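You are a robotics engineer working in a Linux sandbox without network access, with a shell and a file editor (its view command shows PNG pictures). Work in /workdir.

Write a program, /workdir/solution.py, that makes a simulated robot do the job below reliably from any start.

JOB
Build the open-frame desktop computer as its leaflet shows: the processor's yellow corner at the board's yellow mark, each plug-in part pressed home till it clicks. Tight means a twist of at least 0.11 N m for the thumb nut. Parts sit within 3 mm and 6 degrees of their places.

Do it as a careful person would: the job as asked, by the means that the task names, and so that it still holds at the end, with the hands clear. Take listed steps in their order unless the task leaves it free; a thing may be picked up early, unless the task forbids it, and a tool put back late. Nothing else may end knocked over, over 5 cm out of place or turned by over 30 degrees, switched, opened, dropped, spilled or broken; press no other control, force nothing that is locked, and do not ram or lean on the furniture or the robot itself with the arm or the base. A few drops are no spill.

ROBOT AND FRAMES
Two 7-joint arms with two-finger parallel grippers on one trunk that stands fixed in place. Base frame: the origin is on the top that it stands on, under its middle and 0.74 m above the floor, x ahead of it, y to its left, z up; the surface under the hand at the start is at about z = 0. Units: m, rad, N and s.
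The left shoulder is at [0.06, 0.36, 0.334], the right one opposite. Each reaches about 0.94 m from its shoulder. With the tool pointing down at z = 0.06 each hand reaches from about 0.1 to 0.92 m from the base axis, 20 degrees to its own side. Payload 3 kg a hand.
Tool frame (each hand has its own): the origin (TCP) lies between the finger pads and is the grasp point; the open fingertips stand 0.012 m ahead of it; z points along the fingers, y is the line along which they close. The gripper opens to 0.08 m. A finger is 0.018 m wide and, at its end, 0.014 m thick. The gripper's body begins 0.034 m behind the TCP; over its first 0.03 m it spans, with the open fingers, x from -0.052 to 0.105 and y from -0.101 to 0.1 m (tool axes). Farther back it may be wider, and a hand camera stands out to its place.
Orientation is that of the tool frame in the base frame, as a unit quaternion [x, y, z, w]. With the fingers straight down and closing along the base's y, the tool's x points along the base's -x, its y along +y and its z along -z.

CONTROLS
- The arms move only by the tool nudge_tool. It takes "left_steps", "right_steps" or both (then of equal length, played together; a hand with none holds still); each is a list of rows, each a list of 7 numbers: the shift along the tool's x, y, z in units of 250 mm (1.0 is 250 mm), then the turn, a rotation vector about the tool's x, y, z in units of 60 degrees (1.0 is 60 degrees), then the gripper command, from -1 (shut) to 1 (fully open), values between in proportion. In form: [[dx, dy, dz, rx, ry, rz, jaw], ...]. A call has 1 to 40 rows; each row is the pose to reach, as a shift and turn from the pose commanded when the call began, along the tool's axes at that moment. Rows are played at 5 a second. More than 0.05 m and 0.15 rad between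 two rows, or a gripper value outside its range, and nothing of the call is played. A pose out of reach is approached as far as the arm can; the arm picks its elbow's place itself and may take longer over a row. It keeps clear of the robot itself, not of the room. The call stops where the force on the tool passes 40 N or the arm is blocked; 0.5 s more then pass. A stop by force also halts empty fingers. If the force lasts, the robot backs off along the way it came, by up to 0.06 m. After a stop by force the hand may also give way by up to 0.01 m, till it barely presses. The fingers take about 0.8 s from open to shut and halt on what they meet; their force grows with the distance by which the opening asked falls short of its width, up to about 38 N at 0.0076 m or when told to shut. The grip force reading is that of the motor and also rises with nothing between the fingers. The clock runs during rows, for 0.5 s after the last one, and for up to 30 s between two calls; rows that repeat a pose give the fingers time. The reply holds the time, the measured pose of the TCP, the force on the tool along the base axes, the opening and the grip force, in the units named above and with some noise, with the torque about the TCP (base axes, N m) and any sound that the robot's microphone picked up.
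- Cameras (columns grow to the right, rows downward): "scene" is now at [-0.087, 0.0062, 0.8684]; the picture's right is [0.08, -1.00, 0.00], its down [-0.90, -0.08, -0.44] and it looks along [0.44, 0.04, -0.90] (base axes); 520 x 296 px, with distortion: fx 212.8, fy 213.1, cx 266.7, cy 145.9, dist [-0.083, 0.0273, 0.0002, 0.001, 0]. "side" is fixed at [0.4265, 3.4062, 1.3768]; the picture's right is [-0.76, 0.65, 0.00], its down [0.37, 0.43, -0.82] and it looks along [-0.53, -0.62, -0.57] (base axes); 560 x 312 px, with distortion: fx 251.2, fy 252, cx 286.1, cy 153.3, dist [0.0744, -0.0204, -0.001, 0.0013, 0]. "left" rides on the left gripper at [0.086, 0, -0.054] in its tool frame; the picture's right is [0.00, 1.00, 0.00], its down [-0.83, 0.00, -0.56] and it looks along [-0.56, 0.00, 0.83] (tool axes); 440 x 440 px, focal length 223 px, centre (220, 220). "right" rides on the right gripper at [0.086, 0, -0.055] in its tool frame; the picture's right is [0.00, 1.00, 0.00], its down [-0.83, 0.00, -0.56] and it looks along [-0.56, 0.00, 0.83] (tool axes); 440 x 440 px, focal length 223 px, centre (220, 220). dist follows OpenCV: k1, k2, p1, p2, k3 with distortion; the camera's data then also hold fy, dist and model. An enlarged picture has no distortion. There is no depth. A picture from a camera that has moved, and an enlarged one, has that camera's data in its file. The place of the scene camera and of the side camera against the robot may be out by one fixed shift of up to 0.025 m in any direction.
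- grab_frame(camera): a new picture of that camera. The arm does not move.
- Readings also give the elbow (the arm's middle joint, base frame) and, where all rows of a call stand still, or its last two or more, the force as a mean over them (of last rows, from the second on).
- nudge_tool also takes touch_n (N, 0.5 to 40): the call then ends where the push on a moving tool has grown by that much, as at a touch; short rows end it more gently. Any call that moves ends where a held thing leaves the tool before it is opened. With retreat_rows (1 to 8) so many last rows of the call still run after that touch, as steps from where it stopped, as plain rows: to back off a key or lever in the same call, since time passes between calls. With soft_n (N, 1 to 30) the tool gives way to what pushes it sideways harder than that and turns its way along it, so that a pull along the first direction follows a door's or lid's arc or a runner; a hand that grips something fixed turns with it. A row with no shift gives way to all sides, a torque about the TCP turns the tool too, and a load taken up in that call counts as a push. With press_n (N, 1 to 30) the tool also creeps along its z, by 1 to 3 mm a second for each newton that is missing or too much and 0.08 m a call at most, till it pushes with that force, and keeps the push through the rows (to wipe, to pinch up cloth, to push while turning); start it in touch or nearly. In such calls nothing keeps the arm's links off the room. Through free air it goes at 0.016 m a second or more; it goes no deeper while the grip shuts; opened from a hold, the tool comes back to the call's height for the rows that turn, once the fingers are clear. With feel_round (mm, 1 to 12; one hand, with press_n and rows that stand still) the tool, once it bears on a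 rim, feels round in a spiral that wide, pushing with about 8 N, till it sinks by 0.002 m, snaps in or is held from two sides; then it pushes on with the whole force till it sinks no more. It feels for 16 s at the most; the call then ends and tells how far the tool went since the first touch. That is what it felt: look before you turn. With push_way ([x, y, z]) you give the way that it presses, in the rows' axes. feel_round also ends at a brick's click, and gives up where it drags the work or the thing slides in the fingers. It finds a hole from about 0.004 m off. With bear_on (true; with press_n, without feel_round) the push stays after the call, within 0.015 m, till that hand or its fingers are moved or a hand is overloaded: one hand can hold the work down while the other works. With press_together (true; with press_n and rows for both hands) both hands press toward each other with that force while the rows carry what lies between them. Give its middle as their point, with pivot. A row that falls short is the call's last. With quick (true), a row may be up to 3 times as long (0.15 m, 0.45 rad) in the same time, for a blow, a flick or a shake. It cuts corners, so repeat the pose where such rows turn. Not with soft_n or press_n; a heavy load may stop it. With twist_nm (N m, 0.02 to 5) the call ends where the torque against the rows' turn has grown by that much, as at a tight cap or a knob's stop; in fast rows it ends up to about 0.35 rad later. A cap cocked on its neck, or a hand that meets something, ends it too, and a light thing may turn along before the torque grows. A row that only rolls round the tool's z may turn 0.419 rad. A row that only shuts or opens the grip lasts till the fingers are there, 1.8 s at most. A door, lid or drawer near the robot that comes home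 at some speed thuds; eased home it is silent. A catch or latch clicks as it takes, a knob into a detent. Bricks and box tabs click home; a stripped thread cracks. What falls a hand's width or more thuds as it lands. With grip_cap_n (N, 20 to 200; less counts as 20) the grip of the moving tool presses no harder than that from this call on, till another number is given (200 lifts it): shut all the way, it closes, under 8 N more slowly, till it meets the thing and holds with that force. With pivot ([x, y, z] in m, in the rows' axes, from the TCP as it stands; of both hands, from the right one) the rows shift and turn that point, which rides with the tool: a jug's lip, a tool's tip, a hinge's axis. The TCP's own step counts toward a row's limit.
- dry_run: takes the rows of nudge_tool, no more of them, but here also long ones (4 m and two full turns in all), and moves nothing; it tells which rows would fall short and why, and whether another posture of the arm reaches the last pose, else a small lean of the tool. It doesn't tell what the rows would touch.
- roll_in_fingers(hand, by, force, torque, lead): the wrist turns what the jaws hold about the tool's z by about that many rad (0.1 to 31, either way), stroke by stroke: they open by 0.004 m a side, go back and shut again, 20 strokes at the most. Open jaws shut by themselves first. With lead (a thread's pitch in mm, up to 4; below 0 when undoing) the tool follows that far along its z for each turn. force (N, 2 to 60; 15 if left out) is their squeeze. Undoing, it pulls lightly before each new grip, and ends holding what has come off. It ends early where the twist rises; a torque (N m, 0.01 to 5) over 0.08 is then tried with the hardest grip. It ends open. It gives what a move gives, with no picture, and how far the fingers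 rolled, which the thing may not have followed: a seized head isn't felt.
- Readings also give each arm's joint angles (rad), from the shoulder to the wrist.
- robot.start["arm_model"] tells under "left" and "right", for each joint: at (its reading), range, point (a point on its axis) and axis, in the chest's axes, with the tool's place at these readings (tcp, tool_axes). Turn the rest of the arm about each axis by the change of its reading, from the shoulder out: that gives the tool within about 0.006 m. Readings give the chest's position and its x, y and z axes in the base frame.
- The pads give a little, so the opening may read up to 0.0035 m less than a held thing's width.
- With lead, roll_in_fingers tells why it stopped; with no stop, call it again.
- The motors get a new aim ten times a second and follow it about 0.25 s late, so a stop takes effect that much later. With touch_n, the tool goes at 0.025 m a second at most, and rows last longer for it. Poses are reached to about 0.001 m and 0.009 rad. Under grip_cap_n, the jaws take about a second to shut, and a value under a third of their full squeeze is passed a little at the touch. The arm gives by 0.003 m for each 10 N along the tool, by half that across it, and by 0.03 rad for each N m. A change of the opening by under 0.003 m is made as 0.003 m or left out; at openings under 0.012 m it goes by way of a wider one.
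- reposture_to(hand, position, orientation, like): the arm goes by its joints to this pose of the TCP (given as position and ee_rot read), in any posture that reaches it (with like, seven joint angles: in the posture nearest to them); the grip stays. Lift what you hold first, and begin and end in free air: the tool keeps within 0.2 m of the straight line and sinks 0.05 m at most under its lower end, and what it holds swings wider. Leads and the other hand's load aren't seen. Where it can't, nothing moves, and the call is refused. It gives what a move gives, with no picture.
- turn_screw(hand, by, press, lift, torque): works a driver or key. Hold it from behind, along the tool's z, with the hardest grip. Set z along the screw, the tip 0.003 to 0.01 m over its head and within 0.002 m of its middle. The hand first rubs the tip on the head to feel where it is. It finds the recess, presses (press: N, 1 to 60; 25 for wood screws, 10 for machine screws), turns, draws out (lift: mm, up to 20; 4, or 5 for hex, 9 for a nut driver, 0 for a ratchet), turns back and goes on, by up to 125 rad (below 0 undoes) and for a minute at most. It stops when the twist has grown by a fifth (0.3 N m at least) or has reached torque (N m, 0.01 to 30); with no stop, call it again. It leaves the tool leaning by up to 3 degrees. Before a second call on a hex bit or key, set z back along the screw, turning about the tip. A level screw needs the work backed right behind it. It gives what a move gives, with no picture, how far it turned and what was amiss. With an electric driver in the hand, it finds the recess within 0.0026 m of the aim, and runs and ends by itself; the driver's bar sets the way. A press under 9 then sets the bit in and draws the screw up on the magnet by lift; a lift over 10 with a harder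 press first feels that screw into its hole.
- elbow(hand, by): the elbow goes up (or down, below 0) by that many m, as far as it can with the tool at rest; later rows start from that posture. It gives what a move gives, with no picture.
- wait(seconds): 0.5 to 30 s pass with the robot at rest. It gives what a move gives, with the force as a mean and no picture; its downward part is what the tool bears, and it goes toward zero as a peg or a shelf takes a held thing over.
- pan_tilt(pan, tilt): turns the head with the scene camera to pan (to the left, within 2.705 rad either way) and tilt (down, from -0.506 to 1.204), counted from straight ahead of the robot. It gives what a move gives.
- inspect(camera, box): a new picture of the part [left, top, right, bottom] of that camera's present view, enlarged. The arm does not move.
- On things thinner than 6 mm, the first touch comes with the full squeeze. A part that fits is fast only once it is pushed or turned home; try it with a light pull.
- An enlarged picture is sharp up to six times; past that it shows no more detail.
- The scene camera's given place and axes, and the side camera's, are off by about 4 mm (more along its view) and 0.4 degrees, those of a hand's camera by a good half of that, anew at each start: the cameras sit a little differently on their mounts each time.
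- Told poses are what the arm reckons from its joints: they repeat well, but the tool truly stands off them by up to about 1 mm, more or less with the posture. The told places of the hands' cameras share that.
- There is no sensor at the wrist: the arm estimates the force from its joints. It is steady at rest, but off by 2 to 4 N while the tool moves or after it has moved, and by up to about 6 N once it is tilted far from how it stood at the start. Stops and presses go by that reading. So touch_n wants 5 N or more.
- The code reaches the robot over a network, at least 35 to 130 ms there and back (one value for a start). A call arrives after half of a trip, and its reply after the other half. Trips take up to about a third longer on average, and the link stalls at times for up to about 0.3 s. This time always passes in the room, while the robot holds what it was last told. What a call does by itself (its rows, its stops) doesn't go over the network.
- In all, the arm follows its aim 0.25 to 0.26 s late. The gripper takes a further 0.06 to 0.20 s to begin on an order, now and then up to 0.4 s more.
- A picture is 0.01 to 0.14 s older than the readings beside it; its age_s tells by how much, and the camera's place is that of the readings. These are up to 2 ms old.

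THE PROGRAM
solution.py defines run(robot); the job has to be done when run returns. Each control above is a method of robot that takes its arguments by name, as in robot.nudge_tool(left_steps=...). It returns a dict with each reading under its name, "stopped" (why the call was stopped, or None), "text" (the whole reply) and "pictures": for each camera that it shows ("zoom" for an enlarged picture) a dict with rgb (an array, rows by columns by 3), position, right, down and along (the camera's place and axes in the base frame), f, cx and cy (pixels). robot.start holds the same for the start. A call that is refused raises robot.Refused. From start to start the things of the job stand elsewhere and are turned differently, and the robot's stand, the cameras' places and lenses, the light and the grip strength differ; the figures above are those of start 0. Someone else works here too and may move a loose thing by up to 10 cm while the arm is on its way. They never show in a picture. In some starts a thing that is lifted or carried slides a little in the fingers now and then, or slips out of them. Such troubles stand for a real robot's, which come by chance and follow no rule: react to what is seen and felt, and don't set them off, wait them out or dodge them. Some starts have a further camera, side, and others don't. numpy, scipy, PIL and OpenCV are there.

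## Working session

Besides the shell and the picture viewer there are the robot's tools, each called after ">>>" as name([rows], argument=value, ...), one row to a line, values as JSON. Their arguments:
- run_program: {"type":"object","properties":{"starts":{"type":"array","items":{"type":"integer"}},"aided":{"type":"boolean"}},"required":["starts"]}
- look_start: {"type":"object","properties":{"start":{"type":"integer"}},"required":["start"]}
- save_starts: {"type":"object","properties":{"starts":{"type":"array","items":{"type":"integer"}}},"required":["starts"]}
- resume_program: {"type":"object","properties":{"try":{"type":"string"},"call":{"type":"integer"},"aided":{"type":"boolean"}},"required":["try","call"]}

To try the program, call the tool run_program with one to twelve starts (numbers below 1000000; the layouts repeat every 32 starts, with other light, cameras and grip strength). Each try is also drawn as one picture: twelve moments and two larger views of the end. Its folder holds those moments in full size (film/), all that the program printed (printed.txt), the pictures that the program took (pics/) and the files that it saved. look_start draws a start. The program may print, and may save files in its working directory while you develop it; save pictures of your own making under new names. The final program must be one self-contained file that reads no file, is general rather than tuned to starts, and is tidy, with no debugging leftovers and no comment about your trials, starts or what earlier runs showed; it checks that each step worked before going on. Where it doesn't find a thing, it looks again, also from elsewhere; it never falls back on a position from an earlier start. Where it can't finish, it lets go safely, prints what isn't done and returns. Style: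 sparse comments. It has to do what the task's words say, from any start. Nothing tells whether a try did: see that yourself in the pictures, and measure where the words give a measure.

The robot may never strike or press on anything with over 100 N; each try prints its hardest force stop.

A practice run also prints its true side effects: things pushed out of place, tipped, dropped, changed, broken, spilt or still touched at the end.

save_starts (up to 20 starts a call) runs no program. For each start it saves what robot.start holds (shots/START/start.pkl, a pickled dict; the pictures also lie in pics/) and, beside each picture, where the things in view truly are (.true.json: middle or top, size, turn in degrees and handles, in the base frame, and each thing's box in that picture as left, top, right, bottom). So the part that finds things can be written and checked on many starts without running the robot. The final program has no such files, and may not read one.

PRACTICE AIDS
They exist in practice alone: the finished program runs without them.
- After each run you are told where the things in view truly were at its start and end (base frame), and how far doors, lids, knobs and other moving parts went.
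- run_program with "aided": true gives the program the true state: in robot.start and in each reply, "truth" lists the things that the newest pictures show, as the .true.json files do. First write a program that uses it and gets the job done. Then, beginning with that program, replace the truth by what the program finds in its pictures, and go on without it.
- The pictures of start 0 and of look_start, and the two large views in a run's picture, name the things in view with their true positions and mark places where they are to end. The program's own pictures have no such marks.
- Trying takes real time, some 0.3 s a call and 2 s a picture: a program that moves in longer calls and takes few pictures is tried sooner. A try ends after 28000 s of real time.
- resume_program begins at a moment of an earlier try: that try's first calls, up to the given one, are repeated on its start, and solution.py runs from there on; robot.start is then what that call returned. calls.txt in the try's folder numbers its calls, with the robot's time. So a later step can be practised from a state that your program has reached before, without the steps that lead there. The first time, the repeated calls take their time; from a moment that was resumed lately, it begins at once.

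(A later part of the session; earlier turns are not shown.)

```bash
cd /workdir && cat dev/p5_bench.py dev/p6_grip.py
```

```text
# ---------------------------------------------------------------- what is where

# How many there are of each loose part, and the score with which one usually shows.
LOOSE = {CARD: (1, 0.8), FAN: (1, 0.9), DRIVE: (1, 1.0), PAD: (1, 0.8), PROCESSOR: (1, 1.05), SINK: (1, 0.95),
         BUTTON: (1, 0.8), NUT: (4, 1.15), SPACER: (4, 1.15)}


class Thing:
    """A part at a pose; it rides with the thing or arm that it is `on`."""

    def __init__(self, part, T, on=None):
        self.part, self.local, self.on = part, T, on
        self.fitted, self.refused = False, []

    @property
    def T(self):
        return self.local if self.on is None else self.on.T @ self.local

    @property
    def middle(self):
        return apply(self.T, self.part.shape.middle)

    @property
    def points(self):
        return apply(self.T, self.part.shape.points)

    def put(self, T, on):
        self.local, self.on = rigid(T if on is None else inv(on.T) @ T), on


def turned(T, about, **angles):
    return pose(*about, **angles) @ pose(*-np.asarray(about)) @ T


class Bench:
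    def __init__(self, robot):
        self.robot, self.things, self.room, self.clicks = robot, [], [], 0
        self.arms = [Arm(robot, side, self) for side in ('left', 'right')]
        self.arms[0].other, self.arms[1].other = self.arms[::-1]
        self.bounds = np.array([(-120.0, -760.0), (760.0, 760.0)])
        self.frame = self.board = self.holder = None

    def add(self, part, T, on=None):
        self.things.append(Thing(part, T, on))
        return self.things[-1]

    def standing(self, *but):
        return [(thing.part.shape, thing.T) for thing in self.things if thing not in but and not isinstance(thing.on, Arm)]

    def boxes(self):
        return [(T @ pose(*shape.middle), shape.half) for shape, T in self.standing() if shape not in (LEAFLET.shape, FOOTING.shape)]

    def dress(self, views, *but):
        """Tells the views what stands in them, leaving out what is to be looked for."""
        for view in views:
            view.others = self.standing(*but, *view.moving) + [pair for key, pair in view.moving.items() if key not in but]
        return views

    def use(self, arm):
        if not arm.other.held:
            arm.other.park()

    # ---- the first look round

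    def head_view(self, frame):
        picture = self.robot.inspect(camera='scene', box=frame)['pictures']['zoom']
        return View(picture, camera_pose(picture))

    def overview(self):
        """The head camera gives the walls and the three big things."""
        self.room = [(pose(1200, 0, 0), np.array([560, 2000, 2000])), (pose(0, -1020, 0), np.array([2000, 500, 2000]))]
        for arm in self.arms:
            arm.calibrate()
        self.add(FOOTING, pose())
        for pan, tilt in (0, 1.05), (0.12, 0.95), (-0.12, 1.15):
            self.robot.pan_tilt(pan=pan, tilt=tilt)
            near, wide = self.head_view([105, 70, 415, 246]), self.head_view([40, 0, 480, 250])
            found = {part: self.big_thing(part, near) for part in (FRAME, BOARD, STOCKED)}
            leaflet = search(LEAFLET.shape, [pose(540, 0, 0, rz=-90)], [wide], grid((160, 260, 0), 6),
                             (8, 8, 15, 0.5, 0.5, 1), 'any', 6)
            log('overview', [(p.name, round(s, 2), show(T)) for p, (s, T) in found.items()], leaflet.score, show(leaflet.T))  #dbg
            if min(score for score, _ in found.values()) > 0.35 and leaflet.score > 0.45:
                break
        else:
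            raise Trouble('the frame, the board, the card holder or the leaflet was not found')
        wide.others = [(LEAFLET.shape, leaflet.T)]
        mat = search(MAT.shape, [shifted(leaflet.T, 180)], [wide], grid((60, 60, 0), 6), (8, 8, 15, 0.1, 0.1, 0.5), 'any', 6)
        self.frame, self.board = self.add(FRAME, found[FRAME][1]), self.add(BOARD, found[BOARD][1])
        self.holder = self.add(HOLDER, found[STOCKED][1])
        for part, T in IN_HOLDER:
            self.add(part, T, self.holder)
        self.leaflet = self.add(LEAFLET, pose(*leaflet.T[:2, 3], rz=-90))
        self.mat = pose(*mat.T[:2, 3])
        self.furnish()

    def big_thing(self, part, view):
        sight = Sight(view)
        T = TopView(sight, 5, self.bounds).matches(part, pose(), 1)[0][1]
        T[2, 3] = BOARD_ON_STAND if part is BOARD else 0
        fits = [refine(part.shape, T @ pose(rz=turn), [view], (8, 8, 0.1, 0.1, 0.1, 3), 'table', reach=(6, 4, 3, 2))
                for turn in (0, 90, 180, 270)]
        return max(((fit.score + 0.5 * sight.painted(part.shape, fit.T)[0], fit.T) for fit in fits), key=lambda pair: pair[0])

    def furnish(self):
        """The walls stand behind the leaflet and along the mat's right edge; the bench's far left is taken."""
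        foot, y = self.leaflet.T[0, 3], self.mat[1, 3]
        self.room = [(pose(foot + 675, 0, 0), np.array([500, 2000, 2000])), (pose(0, y - 1122, 0), np.array([2000, 500, 2000])),
                     (pose(0, y + 1120, 0), np.array([2000, 500, 200])),
                     (pose(*self.leaflet.T[:2, 3], ry=27) @ pose(60, 0, 148), np.array([62, 212, 152]))]
        self.bounds = np.array([(-60, y - 630), (foot + 180, y + 610)])

    def shift_all(self, x, y):
        for thing in self.frame, self.board, self.holder, self.leaflet:
            thing.put(shifted(thing.T, x, y), None)
        self.mat = shifted(self.mat, x, y)
        self.furnish()

    def sweep(self, phase=0):
        """Pictures from above that cover the bench."""
        (x0, y0), (x1, y1) = self.bounds
        views = []
        for arm in self.arms:
            self.use(arm)
            side = np.sign(arm.home[1, 3])
            rows = [y for y in np.linspace(y0 + 150, y1 - 150, 5 + phase % 2) if (y * side > 0) == True]
            for k, y in enumerate(sorted(rows, key=abs)):
                for x in np.linspace(x0 + 170, x1 - 230, 2 + phase % 2)[::1 if k % 2 else -1]:
                    for pull in 0.4, 0.6, 0.8:
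                        eye = np.r_[(1 - pull) * np.array([x, y]) + pull * np.array([340, 250 * side]), 470 - 40 * (phase % 3)]
                        if arm.go(hand_looking(eye, (x, y, 0), 25 * (phase % 3 and (-1) ** phase))):
                            views.append(arm.look(2.0))
                            break
        return views

    def look_down(self, place, height=430.0, span=200.0, turn=0.0, aside=(0, 0)):
        """A picture from above that takes in `span` round the place."""
        for arm in sorted(self.arms, key=lambda arm: abs(norm(arm.chain.points[0, :2] - place[:2]) - 400)):
            self.use(arm)
            for pull in 0.1, 0.35, 0.6, 0.85:
                eye = np.r_[(1 - pull) * place[:2] + pull * np.array([340, 0.55 * arm.home[1, 3]]) + aside, height]
                if arm.go(hand_looking(eye, place, turn)):
                    return [arm.look(np.clip(0.98 * norm(eye - place) / span, 1, 6))]
        return []

    def survey(self):
        views = self.dress(self.look_down(self.frame.middle), self.frame)
        fit = search(FRAME.shape, [self.frame.T], views, grid((39, 39, 0), 3), (5, 5, 0.1, 0.05, 0.05, 2), 'table', 3)
        if fit.score > 0.4:
            self.shift_all(*(fit.T[:2, 3] - self.frame.T[:2, 3]))
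        views = self.sweep()
        for thing, shape in (self.frame, FRAME.shape), (self.board, BOARD.shape), (self.holder, STOCKED.shape):
            self.dress(views, thing, *(t for t in self.things if t.on is thing))
            fit = search(shape, [thing.T], views, grid((15, 15, 0), 3), (5, 5, 0.1, 0.05, 0.05, 2), 'table', 3)
            log('survey', thing.part.name, round(fit.score, 2), show(fit.T), show(thing.T))  #dbg
            thing.put(fit.T, None)
        self.add(REST, shifted(self.board.T, z=-self.board.T[2, 3]))
        leads = {part: [] for part in LOOSE}
        for phase, share in enumerate((0.82, 0.78, 0.66)):
            if self.missing():
                self.gather(self.sweep(phase) if phase else views, leads, share)

    def missing(self):
        return [part for part, (count, _) in LOOSE.items() if sum(thing.part is part for thing in self.things) < count]

    def gather(self, views, leads, share):
        """Adds the loose parts that show with that share of their usual score, the big ones first."""
        tops = [TopView(Sight(view), 2, self.bounds) for view in self.dress(views)]
        for part in self.missing():
            leads[part] += [lead for top in tops for lead in spot(top, part)]
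            for score, T in sorted(leads[part], key=lambda lead: -lead[0]):
                if score > share * LOOSE[part][1] and part in self.missing() and self.vacant(part, apply(T, part.shape.middle)):
                    self.add(part, T)
                    log('found', part.name, round(score, 2), show(T))  #dbg

    def vacant(self, part, middle):
        for thing in self.things:
            if thing.part.body is not None and thing.part is not BOARD or thing.part is PAD and part is not PROCESSOR:
                above = apply(inv(thing.T), (*middle[:2], thing.middle[2]))
                if (np.abs(above - thing.part.shape.middle) < thing.part.shape.half + 3).all():
                    return False
        return not self.on_leaflet(middle)

    def on_leaflet(self, place):
        return place[0] > self.leaflet.T[0, 3] - 2 and abs(place[1] - self.leaflet.T[1, 3]) < 212

    # ---- looking again

    def look_round(self, place, span):
        height = place[2] + np.clip(1.5 * span, 230, 430)
        return self.dress([view for turn in (0, 120, 240)
                           for view in self.look_down(place, height, span, 0, 0.4 * height * pose(rz=turn + 60)[:2, 0])])

    def seek(self, part, place=None):
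        """Looks for a part that is missing: round the place where it was last, then all over the bench."""
        relief, tried = Relief(self.standing(), self.bounds), []
        for look in range(0 if place is not None else 2, 5):
            views = self.look_round(np.r_[place[:2], 20], (170, 290)[look]) if look < 2 else self.dress(self.sweep(look - 1))
            traces = [Trace(view, part) for view in views]
            dump('seek', self.robot, views, part.shape, pose(), pose())  #dbg
            leads = [settle(relief, traces, part, spot, part.radius / 2 + 8, 400)[0]
                     for spot in traces_on(relief, traces, part) if not self.on_leaflet(spot)]
            leads.sort(key=lambda lead: -lead[0])
            log('leads', part.name, *[np.r_[10 * score, apply(T, part.shape.middle)] for score, T in leads])  #dbg
            for score, T in leads[:3]:
                middle = apply(T, part.shape.middle)
                if score > max(0.1, 0.5 * leads[0][0]) and all(norm(middle - other) > 15 for _, _, other in tried):
                    views = self.look_round(middle, part.radius + 55)
                    tried.append((*pin_down(relief, views, part, middle), middle))
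                    dump('pin', self.robot, views, part.shape, T, T if tried[-1][1] is None else tried[-1][1])  #dbg
                    if tried[-1][0] > 0.75:
                        break
            score, T, _ = max(tried, key=lambda option: option[0], default=(0, None, None))
            if score > 0.75 - 0.08 * look:
                log('FOUND', part.name, score, show(T), apply(T, part.shape.middle))  #dbg
                return self.add(part, T)
        raise Trouble(f'the {part.name} was not found')

    def find_base(self, base):
        """Looks for the frame or the board when it is not where it was."""
        for arm in self.arms:
            arm.park()
        for turn in 0, 50, -50:
            views = self.dress(self.look_down(base.middle, 430, 260, turn), base, *(t for t in self.things if t.on is base))
            guesses = [turned(base.T, base.middle, rz=angle) for angle in range(-30, 31, 3)]
            fit = search(base.part.shape, guesses, views, grid((112, 112, 0), 4), (5, 5, 0.1, 0, 0, 2), 'table', 4)
            log('find base', fit.score, show(fit.T))  #dbg
            if fit.score > 0.3:
                return base.put(fit.T, base.on)
        raise Trouble(f'the {base.part.name} was not found')


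# ---------------------------------------------------------------- choosing a grip

DOWN = np.array([0, 0, -1.0])
NUT_OPENING = 19.5


class Seat:
    """Where a part belongs on its `base`. It meets the base `mouth` above there, and may be let go from `stands` down."""

    def __init__(self, part, base, place, mouth, stands=0.0):
        self.part, self.base, self.local, self.mouth, self.stands = part, base, pose(*place), mouth, stands
        self.clicks = part not in (SPACER, BOARD, NUT, PROCESSOR)

    @property
    def T(self):
        return self.base.T @ self.local


class Grip:
    """The tool's pose in the part's frame; the fingertips reach `depth` past the face that they come from."""

    def __init__(self, T, width, depth=0.0, cost=0.0, rough=False):
        self.T, self.width, self.depth, self.cost, self.rough = T, width, depth, cost, rough


@functools.lru_cache(None)
def grips(part, way, tilts=(0,)):
    """Grips that come along `way`, one of the part's axes; the best come first."""
    way, found = np.array(way), []
    down = np.abs(way).argmax()
    for across, sign, whole in itertools.product({0, 1, 2} - {down}, (1, -1), (False, True)):
        body = part.body.copy()
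        if whole:
            body[across] = part.shape.points[:, across].min(), part.shape.points[:, across].max()
        size, middle = body[:, 1] - body[:, 0], body.mean(1)
        repeated = down == 2 and (part.turns != 1 and sign < 0 or part.turns in (0, 4) and across == 0)
        repeated |= whole and (way[2] < 0 or np.abs(body - part.body).max() < 2)
        if size[across] > 68 or repeated or (part is BUTTON and across == 2):
            continue
        T = np.eye(4)
        T[:3, 1], T[:3, 2] = sign * np.eye(3)[across], way
        T[:3, 0] = np.cross(T[:3, 1], T[:3, 2])
        length = size[3 - down - across]
        depths = {min(d, size[down] - 0.3) for d in (3.3, 4.5, 5.5, 6.5, 8, 11, 14, 18, 22)}
        offsets = np.linspace(-1, 1, 11) * max(length / 2 - 9, length / 2 + 4 if length < 45 else 0)
        if part.turns == 0 and across != 2:
            depths, offsets = (depths, [0]) if down == 2 else ([size[down] - 0.3], offsets)
        pads = [grid((8, 0, 9), 1) + (0, side * (size[across] / 2 - 0.8), 3) for side in (-1, 1)]
        for depth, offset, tilt in itertools.product(depths, offsets, tilts):
            G = T.copy()
            G[:3, 3] = middle + way * (depth - size[down] / 2) + offset * T[:3, 0]
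            overlap = min(18, length, length / 2 + 9 - abs(offset))
            cost = 16 / depth + 3 * (1 - overlap / min(18, length)) + abs(offset) / 20 + abs(tilt) / 12 + size[across] / 100
            G = G @ pose(ry=tilt) @ pose(z=-12)
            if (clearance(finger_shape(round(size[across]) + 2), G, [(part.shape, pose())]) > 0
                    and (not whole or all(part.shape.distance(apply(G, pad)).min() < 0 for pad in pads))):
                found.append(Grip(G, size[across], depth, cost + whole))
    return sorted(found, key=lambda grip: grip.cost)


def equals(part, T):
    """The poses that leave the part looking as it does at T."""
    return [T @ pose(rz=turn) for turn in np.arange(0, 360, 360 / (part.turns or 36))]


def room_for(tool, opening, things):
    """How far the hand keeps off the things, the bench and the zone that the robot guards round its arms' feet."""
    hand = hand_shape(round(2 * opening) / 2)
    palm = apply(tool, hand.samples[hand.samples[:, 2] < -33, :3])
    room = min(norm(palm[:, None, :2] - SHOULDERS, axis=2).min() - 103, 0.8 + apply(tool, hand.points)[:, 2].min())
    return room if room < 0 else min(room, clearance(hand, tool, things))


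def hidden(tool, things):
    """Does anything stand between the hand's camera and its fingertips?"""
    eye = (tool @ MOUNT)[:3, 3]
    sight = apply(tool, (0, 0, 8)) - eye
    return any(shape.cast(apply(inv(T), eye), unit(sight)[None] @ T[:3, :3])[0][0] < norm(sight) - 3 for shape, T in things)


def tightness(room):
    return np.inf if room < 0.3 else 1.5 / (room + 0.3)


def awkward(tool):
    return 0.1 * (1 + tool[0, 0])


def loosened(width):
    return max(12.0, width + 4)


def screwing(tool, seat):
    return hand_down(*seat.T[:2, 3], seat.T[2, 3] + 16.5, yaw_of(tool) + 180)


class Plan:
    """`arm` takes the thing with `grip`; with a `second` grip it then hands it to the other arm."""

    def __init__(self, cost=np.inf, arm=None, grip=None, opening=None, tool=None, second=None):
        self.cost, self.arm, self.grip, self.opening, self.tool, self.second = cost, arm, grip, opening, tool, second


class Planner:
    """Weighs grips on one thing; `slack` is how much tighter than planned a seat may turn out."""

    def __init__(self, bench, thing, slack=0.0):
        self.bench, self.thing, self.slack, self.efforts, self.rooms = bench, thing, slack, {}, {}
        self.things = bench.standing(thing)

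    def effort(self, arm, T):
        key = arm, tuple(np.round(T[:3, 3] / 30)), tuple(np.round(T[:3, :3].ravel() * 3))
        if key not in self.efforts:
            space = Space(arm.chain, self.bench.room, [], ())
            self.efforts[key] = 0.4 * arm.posture(T, space, False, abs(T[2, 2]) < 0.8)[0]
        return self.efforts[key] + sum(9 for side, S in self.thing.refused if side == arm.side and near(S, T, 6, 20))

    def taking(self, tool, grip):
        """The cost of taking the thing with the tool there, and how far to open for it."""
        options = []
        for extra in 16, 10, 6:
            opening = max(12, min(80, grip.width + extra))
            room = room_for(tool, opening, self.things)
            options.append((tightness(room) + 4 / extra, opening))
            if room > 3:
                break
        cost, opening = min(options)
        return cost + (np.isfinite(cost) and hidden(tool, self.things)), opening

    def setting(self, tool, grip, seat):
        """The cost of setting the thing down with the tool there, and how far above its seat to let go."""
        if seat.part is NUT:
            upright = screwing(tool, seat)
            cost = tightness(room_for(shifted(tool, z=4), 20, self.things) + self.slack) + 4 * hidden(upright, self.things)
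            return cost + (np.isfinite(cost) and 60 / (np.ptp(self.arc(upright)) + 1)), 0.0
        options = [(np.inf, 0.0)]
        for rise in np.unique(np.linspace(0, seat.stands, 3)):
            above = shifted(tool, z=rise)
            room = min(room_for(above, opening, self.things) for opening in (grip.width, loosened(grip.width)))
            options.append((tightness(room if room > 0.3 else min(0.3, room + self.slack)) + (0.7 + rise / 3 if rise else 0), rise))
            if room > 2:
                break
        return min(options)

    def arc(self, tool):
        """How far the hand can roll either way round a nut."""
        def free(angle):
            key = round(yaw_of(tool @ pose(rz=angle)) / 2)
            if key not in self.rooms:
                self.rooms[key] = room_for(tool @ pose(rz=angle), NUT_OPENING, self.things)
            return self.rooms[key] > 0.5
        return [way * len(list(itertools.takewhile(free, way * np.arange(1, 25)))) for way in (-2, 2)]

    def endings(self, grip, seat):
        return [(*self.setting(T @ grip.T, grip, seat), T @ grip.T) for T in equals(seat.part, seat.T)]

    def easiest(self, arm, options):
        """Of (cost, extra, tool) options, the best once the arm's effort is counted."""
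        best = np.inf, None, None
        for cost, extra, tool in sorted(options, key=lambda option: option[0] + awkward(option[2])):
            if cost + awkward(tool) >= best[0]:
                break
            best = min(best, (cost + awkward(tool) + self.effort(arm, tool), extra, tool), key=lambda option: option[0])
        return best

    def direct(self, seat):
        """One hand takes the thing from above and sets it in."""
        part, best = self.thing.part, Plan()
        for grip in grips(part, tuple(DOWN), (0, -15, 15)) if self.thing.T[2, 2] > 0.7 else ():
            if grip.cost + 0.7 >= best.cost:
                break
            ends = self.endings(grip, seat)
            if grip.cost + min(end[0] for end in ends) + 0.4 >= best.cost:
                continue
            starts = [(*self.taking(T @ grip.T, grip), T @ grip.T) for T in equals(part, self.thing.T)]
            for arm in self.bench.arms:
                start, end = self.easiest(arm, starts), self.easiest(arm, ends)
                if grip.cost + start[0] + end[0] < best.cost:
                    best = Plan(grip.cost + start[0] + end[0], arm, grip, *start[1:])
        return best

    def seconds(self, seat, arm):
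        """The best few grips with which that arm can set the thing in, each with its cost."""
        found = []
        for grip in grips(seat.part, tuple(DOWN)):
            if found and grip.cost > found[0][0] + 1.2:
                break
            cost = grip.cost + self.easiest(arm, self.endings(grip, seat))[0]
            found = sorted(found + [(cost, grip)], key=lambda pair: pair[0])
        return [(cost, grip) for cost, grip in found[:30] if np.isfinite(cost)]

    def relayed(self, seat):
        """One hand takes the thing as it lies and hands it to the other."""
        part, best = self.thing.part, Plan()
        for arm in self.bench.arms:
            seconds = self.seconds(seat, arm.other)
            for T in equals(part, self.thing.T) if seconds else ():
                way = np.round(DOWN @ T[:3, :3] * 0.62)
                if DOWN @ T[:3, :3] @ way < (0.8 if part.turns else 0.99):
                    continue
                for grip in grips(part, tuple(way), (0, -15, 15, -30, 30)):
                    if grip.cost + seconds[0][0] + 0.8 >= best.cost:
                        break
                    cost, opening = self.taking(T @ grip.T, grip)
                    cost += grip.cost
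                    for more, second in seconds:
                        if cost + more >= best.cost:
                            break
                        total = cost + more + tightness(between(grip, second))
                        if total < best.cost and total + self.effort(arm, T @ grip.T) < best.cost:
                            best = Plan(total + self.effort(arm, T @ grip.T), arm, grip, opening, T @ grip.T, second)
        return best

    def rough(self):
        """Any pinch by which the thing can be carried to a roomier place; it may be far off the hand's middle."""
        thing, options = self.thing, []
        bottom, top = thing.points[:, 2].min(), thing.points[:, 2].max()
        middle = apply(thing.T, thing.part.body.mean(1))
        for yaw, lean, aside in itertools.product(range(0, 360, 10), (0, -30, 30, 45, 52, 55, 57), (0, -1, 1)):
            tool = hand_down(0, 0, 0, yaw, lean)
            corner = apply(tool, (np.clip(-lean / 4, -7, 9), 0, 12))
            sunk = apply(tool, hand_shape(80).points)[:, 2].min()
            tool = shifted(tool, *(middle - corner)[:2], max(top - 14 - corner[2], bottom + 0.6 - sunk))
            across = apply(inv(tool), thing.points)[:, 1]
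            width, depth = np.ptp(across), top - tool[2, 3] - corner[2]
            if width > 70 or depth < 3 or thing.part is BUTTON and abs(tool[:3, 1] @ thing.T[:3, 2]) > 0.8:
                continue
            tool = tool @ pose(y=across.min() + width / 2 + aside * (36 - width / 2))
            skew = 1 - np.abs(tool[:3, 1] @ thing.T[:3, :3]).max() if thing.part.turns else 0
            grip = Grip(inv(thing.T) @ tool, width, depth + 6, rough=True)
            cost, opening = (tightness(room_for(tool, 80, self.things)) + 2, 80) if aside else self.taking(tool, grip)
            options.append((cost + 16 / depth + 8 * skew + abs(lean) / 30, (grip, opening), tool))
        (cost, extra, tool), arm = min(((self.easiest(arm, options), arm) for arm in self.bench.arms), key=lambda pair: pair[0][0])
        return Plan() if tool is None else Plan(cost, arm, *extra, tool)


def between(first, second):
    """The room between two hands that hold one part."""
    least = 10.0
    for a, b in (first.width, second.width + 10), (loosened(first.width) + 2, second.width):
        least = min(least, clearance(hand_shape(round(a)), first.T, [(hand_shape(round(b)), second.T)]))
        if least < 0.3:
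            break
    return least
```

```bash
cd /workdir && sed -n 1,300p dev/p7_job.py
```

```text
# ---------------------------------------------------------------- the job

# Where else to try, along and across the hand, when a part rests on the rim of its seat.
ASIDE = [(0, 0), (1.3, 0), (-1.3, 0), (0, 1.2), (0, -1.2), (2.6, 0), (-2.6, 0)]


def leaning(thing, angle, heading):
    """The thing's pose tipped by that angle, its lowest point staying level."""
    axis = pose(rz=heading)[:3, 1]
    T = pose(*thing.middle) @ twist(np.r_[0, 0, 0, angle * axis]) @ pose(*-thing.middle) @ thing.T
    return shifted(T, z=thing.points[:, 2].min() - apply(T, thing.part.shape.points)[:, 2].min())


class Job:
    def __init__(self, robot):
        self.robot, self.bench, self.seats = robot, Bench(robot), []

    def list_seats(self):
        frame, board = self.bench.frame, self.bench.board
        self.seats = [
            *(Seat(SPACER, frame, (x, y, 12), 26) for x, y in STUDS), Seat(BOARD, frame, (0, 0, 29), 12.2),
            *(Seat(NUT, board, (x, y, 0), 9.2) for x, y in STUDS),
            Seat(DRIVE, board, (-14, -47, 3), 4.3, 2.8), Seat(PROCESSOR, board, (-10, 12, 3), 2.9, 3.2),
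            Seat(STICK, board, (4, 73, 2.5), 9.5), Seat(WIRELESS, board, (-36, 73, 1.5), 5.5),
            Seat(SINK, board, (-10, 12, 7.3), 7), Seat(FAN, board, (-10, 12, 41.8), 5.6),
            Seat(MEMORY, board, (35, 4, 2), 5.4, 3.8), Seat(MEMORY, board, (56, 4, 2), 5.4, 3.8),
            Seat(BUTTON, board, (76, -46, 1.5), 7.5), Seat(POWER, board, (77, 4, 2), 10), Seat(CARD, board, (-11, -71, 2.5), 9)]

    def build(self):
        while self.seats:
            self.fill(self.seats[0])
            checkpoint(self, len(self.seats) - 1, self.seats.pop(0))  #dbg
            continue  #dbg
            del self.seats[0]

    def fill(self, seat):
        bench = self.bench
        for _ in range(8):
            loose = [thing for thing in bench.things if thing.part is seat.part and not thing.fitted]
            thing = min(loose, key=lambda t: gap(t.T, seat.T)[0]) if loose else bench.seek(seat.part)
            try:
                if self.set_in(self.take(thing, seat), seat):
                    thing.put(seat.T, seat.base)
                    thing.fitted = True
                    if seat.part is BOARD:
                        thing.put(thing.T, None)
                        bench.board = thing
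                        bench.frame.put(bench.frame.T, thing)
                        for other in self.seats[1:]:
                            other.base = thing
                    return
            except Lost:
                log('LOST', thing.part.name, show(thing.T))  #dbg
                bench.things.remove(thing)
                place = thing.middle
                for arm in bench.arms:
                    arm.rise()
                bench.seek(thing.part, place)
        raise Trouble(f'the {seat.part.name} would not go in')

    # ---- looking closely

    def viewpoint(self, arm, tool, height):
        """Goes to a place above and beside the pose that is `height` short of the tool's."""
        self.bench.use(arm)
        q = arm.posture(tool, arm.space(hands=False), False)[1]
        if q is None:
            return False
        space, options = arm.space(), []
        for k, (x, y) in enumerate([(-60, 0), (-35, 40), (-35, -40), (0, 50), (0, -50), (45, 0), (0, 0)]):
            free, above, angles = arm.lifted(tool @ pose(x, y, -height), q, space, 20, -tool[:3, 2])
            options.append((min(free, 15) - k / 2, above, angles))
            if free > 14:
                break
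        free, above, q = max(options, key=lambda option: option[0])
        return np.isfinite(free) and arm.go(above, q)

    def come_near(self, arm, goal):
        return arm.glide(goal @ pose(z=min(0.0, (inv(goal) @ arm.aim)[2, 3])), goal)

    def locate(self, thing, views, reach, leans=()):
        """Corrects the pose of a part from pictures; it may have tipped by any of `leans`."""
        part, shape, middle = thing.part, thing.part.shape, thing.middle
        self.bench.dress(views, thing)
        spin = 0 if part.turns == 0 and abs(thing.T[2, 2]) > 0.9 else min(4.0, 150 / part.radius)
        axes, shifts = pose(*middle), grid((reach, reach, 1.5), 1.5)

        def best(poses, loose):
            guesses = [turned(T, middle, rz=k * spin) for T in poses for k in ((0, -1, 1) if spin else (0,))]
            free = (3, 3, 3, 4, 4, spin) if loose else (3, 3, 1, 0.3, 0.3, spin)
            return search(shape, guesses, views, shifts, free, 'table', 1.5, axes, 3 + 3 * loose)

        askew = np.abs(thing.T[2, :3]).max() < 0.999 and (part.turns or abs(thing.T[2, 2]) > 0.04)
        fit = best([thing.T], askew)
        if leans and fit.score < 0.75:
            tipped = best([leaning(thing, angle, heading) for angle in leans for heading in range(0, 360, 45)], True)
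            log('  tipped', tipped.score, show(tipped.T), 'plain', fit.score)  #dbg
            fit = tipped if tipped.score > fit.score + 0.1 else fit
        if part.rivals and thing.on is None:
            fits = [fit] + [search(shape, [fit.T @ turn], views, grid((3, 3, 0), 1.5), (3, 3, 1, 0.3, 0.3, 2), 'table', 1.5, axes)
                            for turn in part.rivals]
            log('  rivals', [(round(f.score, 2), round(off_colour(shape, f.T, views), 2)) for f in fits])  #dbg
            fit = max(fits, key=lambda option: option.score - off_colour(shape, option.T, views))
        log('locate', part.name, fit.score, round(off_colour(shape, fit.T, views), 2), show(fit.T), 'moved', untwist(inv(axes) @ fit.T @ inv(thing.T) @ axes))  #dbg
        dump('loc', self.robot, views, shape, thing.T, fit.T)  #dbg
        if fit.score > 0.35:
            thing.put(fit.T, thing.on)
        return fit.score > 0.35

    def regard(self, arm):
        """Corrects the pose of the held part, which may have slid down or swung in the fingers."""
        thing = arm.held
        views = self.bench.dress([arm.frame_on(np.vstack([thing.points, thing.points + 6 * DOWN]), 5)], thing)
        shape, T, long = thing.part.shape, thing.T, thing.part.radius > 35
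        tilt = min(0.5, (thing.part.radius / 60) ** 2)
        fit = refine(shape, T, views, (0.6, 0.4, 0.3, tilt, tilt, tilt), 'any', arm.T)
        down = unit(DOWN - DOWN @ arm.T[:3, 1] * arm.T[:3, 1])
        slides = np.outer(np.arange(-1, max(1.0, self.depth(arm)), 0.5), down)
        for swings, shifts, free in [(range(-8, 9, 2) if long else [0], slides, (0.4, 0.4, 2, tilt, 2 if long else tilt, tilt)),
                                     (range(-42, 43, 3), grid((12, 0, 12), 1) @ arm.T[:3, :3].T, (2, 0.4, 2, tilt, 3, tilt))]:
            slid = search(shape, [arm.T @ pose(ry=angle) @ thing.local for angle in swings], views, shifts, free, 'any', 1, arm.T, 6)
            log('regard', thing.part.name, fit.score, untwist(inv(arm.T) @ fit.T @ inv(thing.local))[[0, 1, 2, 4]], slid.score, untwist(inv(arm.T) @ slid.T @ inv(thing.local))[[0, 1, 2, 4]], 'SLID' * int(slid.score > fit.score + 0.1))  #dbg
            fit = slid if slid.score > fit.score + 0.1 else fit
            if fit.score > 0.35:
                break
        dump('held', self.robot, views, shape, T, fit.T)  #dbg
        if fit.score < 0.28:
            self.put_down(arm)
        thing.put(fit.T, arm)

    def depth(self, arm):
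        """How far the fingertips reach past the held part's near face."""
        part, local = arm.held.part, arm.held.local
        line = apply(inv(local), [(x, 0, z) for z in np.arange(-22, 12, 0.5) for x in (-7, 0, 7)])
        within = ((line > part.body[:, 0]) & (line < part.body[:, 1])).all(1)
        return 34 - within.argmax() // 3 * 0.5 if within.any() else 0.0

    # ---- taking

    def take(self, thing, seat):
        for attempt in range(9):
            planner = Planner(self.bench, thing)
            plan = planner.direct(seat)
            if plan.cost > 16:
                plan = min(plan, planner.relayed(seat), key=lambda option: option.cost)
            if plan.cost > 22 or attempt > 3:
                rough = planner.rough()
                plan = rough if rough.cost < plan.cost + 4 * attempt - 10 else plan
            if plan.arm is None:
                break
            arm, grip = plan.arm, plan.grip
            log('plan', thing.part.name, plan.cost, arm.side, 'grip', show(grip.T), 'depth', grip.depth, 'open', plan.opening, show(plan.tool), plan.second and show(plan.second.T))  #dbg
            thing.put(plan.tool @ inv(grip.T), thing.on)
            if self.grasp(arm, thing, grip, plan.opening):
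                arm.move(shifted(arm.aim, z=30), touch_n=25)
                arm.rise()
                if grip.rough:
                    self.put_down(arm, plan.tool)
                self.regard(arm)
                return arm if plan.second is None else self.hand_over(arm, plan.second)
        raise Trouble(f'no grip on the {thing.part.name}')

    def examine(self, arm, thing, grip, opening):
        """Looks at the thing and its neighbours from two places; tells whether the grip still suits."""
        planned, back = thing.T @ grip.T, grip.depth + 18
        leans = (7, 14, 21) if thing.part in (PROCESSOR, CARD) and thing.on is None else ()
        views = [arm.frame_on(thing.points, 14)]
        if not self.locate(thing, views, 9, leans):
            raise Lost
        for other in self.bench.things:
            if (other is not thing and other.on is None and other.part is not FOOTING and other.part is not REST
                    and clearance(hand_shape(round(opening)), planned, [(other.part.shape, other.T)]) < 5 and other.part.radius < 100):
                self.locate(other, [arm.frame_on(other.points, 10)], 4.5)
        tool = thing.T @ grip.T
        if not near(tool, planned, 20, 14):
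            return False
        if not self.come_near(arm, tool @ pose(z=-back)):
            thing.refused.append((arm.side, tool))
            return False
        if not self.locate(thing, views + [arm.frame_on(thing.points, 8)], 3):
            raise Lost
        tool = thing.T @ grip.T
        log('room', room_for(tool, opening, self.bench.standing(thing)))  #dbg
        return near(tool, planned, 20, 14) and room_for(tool, opening, self.bench.standing(thing)) > -0.3

    def grasp(self, arm, thing, grip, opening):
        arm.open_to(max(opening, 50))
        if self.viewpoint(arm, thing.T @ grip.T, grip.depth + 18):
            if not self.examine(arm, thing, grip, opening):
                return False
            tool = thing.T @ grip.T
            arm.open_to(opening)
            arm.move(tool @ pose(z=-grip.depth - 6), tool, step=4, touch_n=7)
            if near(arm.T, tool, 1.5, 2):
                arm.open_to(0)
                log('width', arm.width, 'for', grip.width, 'N', arm.squeeze, untwist(inv(tool) @ arm.T)[:3])  #dbg
                if (-0.6 * grip.width if grip.rough else -3.5) < arm.width - grip.width < 1.5:
                    self.attach(arm, thing, grip)
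                    return True
                if arm.width < 0.7:
                    arm.open_to(opening)
                    arm.move(arm.aim @ pose(z=-grip.depth - 18), step=8)
                    raise Lost
                arm.open_to(opening)
            log('MISSED', untwist(inv(tool) @ arm.T))  #dbg
            arm.move(arm.aim @ pose(z=-grip.depth - 18), step=8)
        thing.refused.append((arm.side, thing.T @ grip.T))
        return False

    def attach(self, arm, thing, grip):
        """The pads centre the part and square it."""
        off = untwist(inv(arm.T) @ thing.T @ grip.T) * (1, 0, 1, 0, thing.part.radius > 15, 0)
        thing.local, thing.on = twist(off) @ inv(grip.T), arm
        if grip.rough:
            thing.local = shifted(thing.local, y=-apply(thing.local, thing.part.body.mean(1))[1])

    def hand_over(self, giver, grip):
        thing, taker = giver.held, giver.other
        for T, q in self.meetings(giver, grip):
            taker.park()
            if not giver.go(T @ inv(thing.local), q):
                continue
            self.regard(giver)
            if self.grasp(taker, thing, grip, grip.width + 10):
                giver.open_to(loosened(giver.width + 2))
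                giver.move(giver.aim @ pose(z=-40), step=8)
                giver.glide(giver.aim @ pose(z=-70))
                giver.park()
                self.regard(taker)
                return taker
        taker.park()
        self.put_down(giver)

    def meetings(self, giver, grip):
        """Poses of the held part at which the other hand can take it, with the giver's joint angles."""
        thing, taker = giver.held, giver.other
        turns = Rotation.random(4000, random_state=0).as_matrix()
        liking = sum(turns @ G[:3, 2] @ unit(np.array([0.3, -np.sign(arm.home[1, 3]), -1]))
                     for arm, G in ((giver, inv(thing.local)), (taker, grip.T)))
        options = []
        for k, i in enumerate(np.argsort(-liking)[:240:8]):
            T = pose(380 + 60 * (k % 2), 0, 220 + 60 * (k % 3))
            T[:3, :3] = turns[i]
            T = T @ pose(*-thing.part.shape.middle)
            cost, q = giver.posture(T @ inv(thing.local), giver.space(taker.q), True, False)
            if q is not None:
                options.append((cost + taker.posture(T @ grip.T, taker.space(q, False), False, False)[0], T, q))
        options.sort(key=lambda option: option[0])
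        log('meetings', np.array([o[0] for o in options]))  #dbg
        return [(T, q) for cost, T, q in options[:3] if np.isfinite(cost)]

    def put_down(self, arm, attitude=None):
        """Lays the held part on a free patch of the bench, to be found anew; the hand leans as in `attitude`."""
        thing, bench = arm.held, self.bench
        log('PUT DOWN', thing.part.name)  #dbg
        if attitude is None:
            attitude = arm.aim if arm.aim[2, 2] < -0.95 else hand_down(0, 0, 0)
        bench.use(arm)
        spots = np.r_[300.0, 0, 10] + grid((260, 500, 0), 20)
        free = np.min([box_distance(spots, *b) for b in bench.boxes() + bench.room] + [ball_distance(spots, STAND) - 100], 0)
        liking = np.minimum(free - thing.part.radius, 70) - norm(spots[:, :2] - arm.T[:2, 3], axis=1) / 15
        planner = Planner(bench, thing)
        for spot in spots[np.argsort(-liking)[:90:3]]:
            tools = [pose(rz=turn) @ attitude for turn in range(0, 360, 30)]
            for tool in tools:
                tool[:3, 3] = spot - (0, 0, 10) - tool[:3, :3] @ apply(thing.local, thing.part.shape.middle)
                tool[2, 3] -= apply(tool @ thing.local, thing.part.shape.points)[:, 2].min()
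            options = [(tightness(room_for(shifted(tool, z=8), 80, planner.things) - 5), None, tool) for tool in tools]
            tool = planner.easiest(arm, options)[2]
            if tool is not None and arm.go(shifted(tool, z=70)):
                arm.move(shifted(tool, z=20), step=8, touch_n=10)
                arm.move(shifted(tool, z=-12), step=3, touch_n=6)
                arm.open_to(80)
                thing.put(thing.T, None)
                arm.move(shifted(arm.aim, z=50), step=10)
                raise Lost
        raise Trouble(f'no place to lay the {thing.part.name} down')

    # ---- setting

    def align(self, arm, seat, doubtful):
        """Brings the held part over its seat; gives the height at which the hand has to let go."""
        thing, base = arm.held, seat.base
        for _ in range(3):
            planner = Planner(self.bench, thing, 2.0)
            _, rise, tool = planner.easiest(arm, planner.endings(Grip(inv(thing.local), arm.width + 1), seat))
            if tool is None:
                break
            seat.local = inv(base.T) @ tool @ thing.local
            points, before = apply(seat.T, thing.part.shape.points), thing.local
            if not self.viewpoint(arm, tool, seat.mouth + 24):
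                thing.refused.append((arm.side, tool))
                continue
            views = [arm.frame_on(points, 45)]
            if not self.find_seat(seat, views):
                self.bench.find_base(base)
                continue
            self.regard(arm)
            self.come_near(arm, self.tool_at(arm, seat, seat.mouth + 16))
            self.find_seat(seat, views + [arm.frame_on(points, 45)])
```

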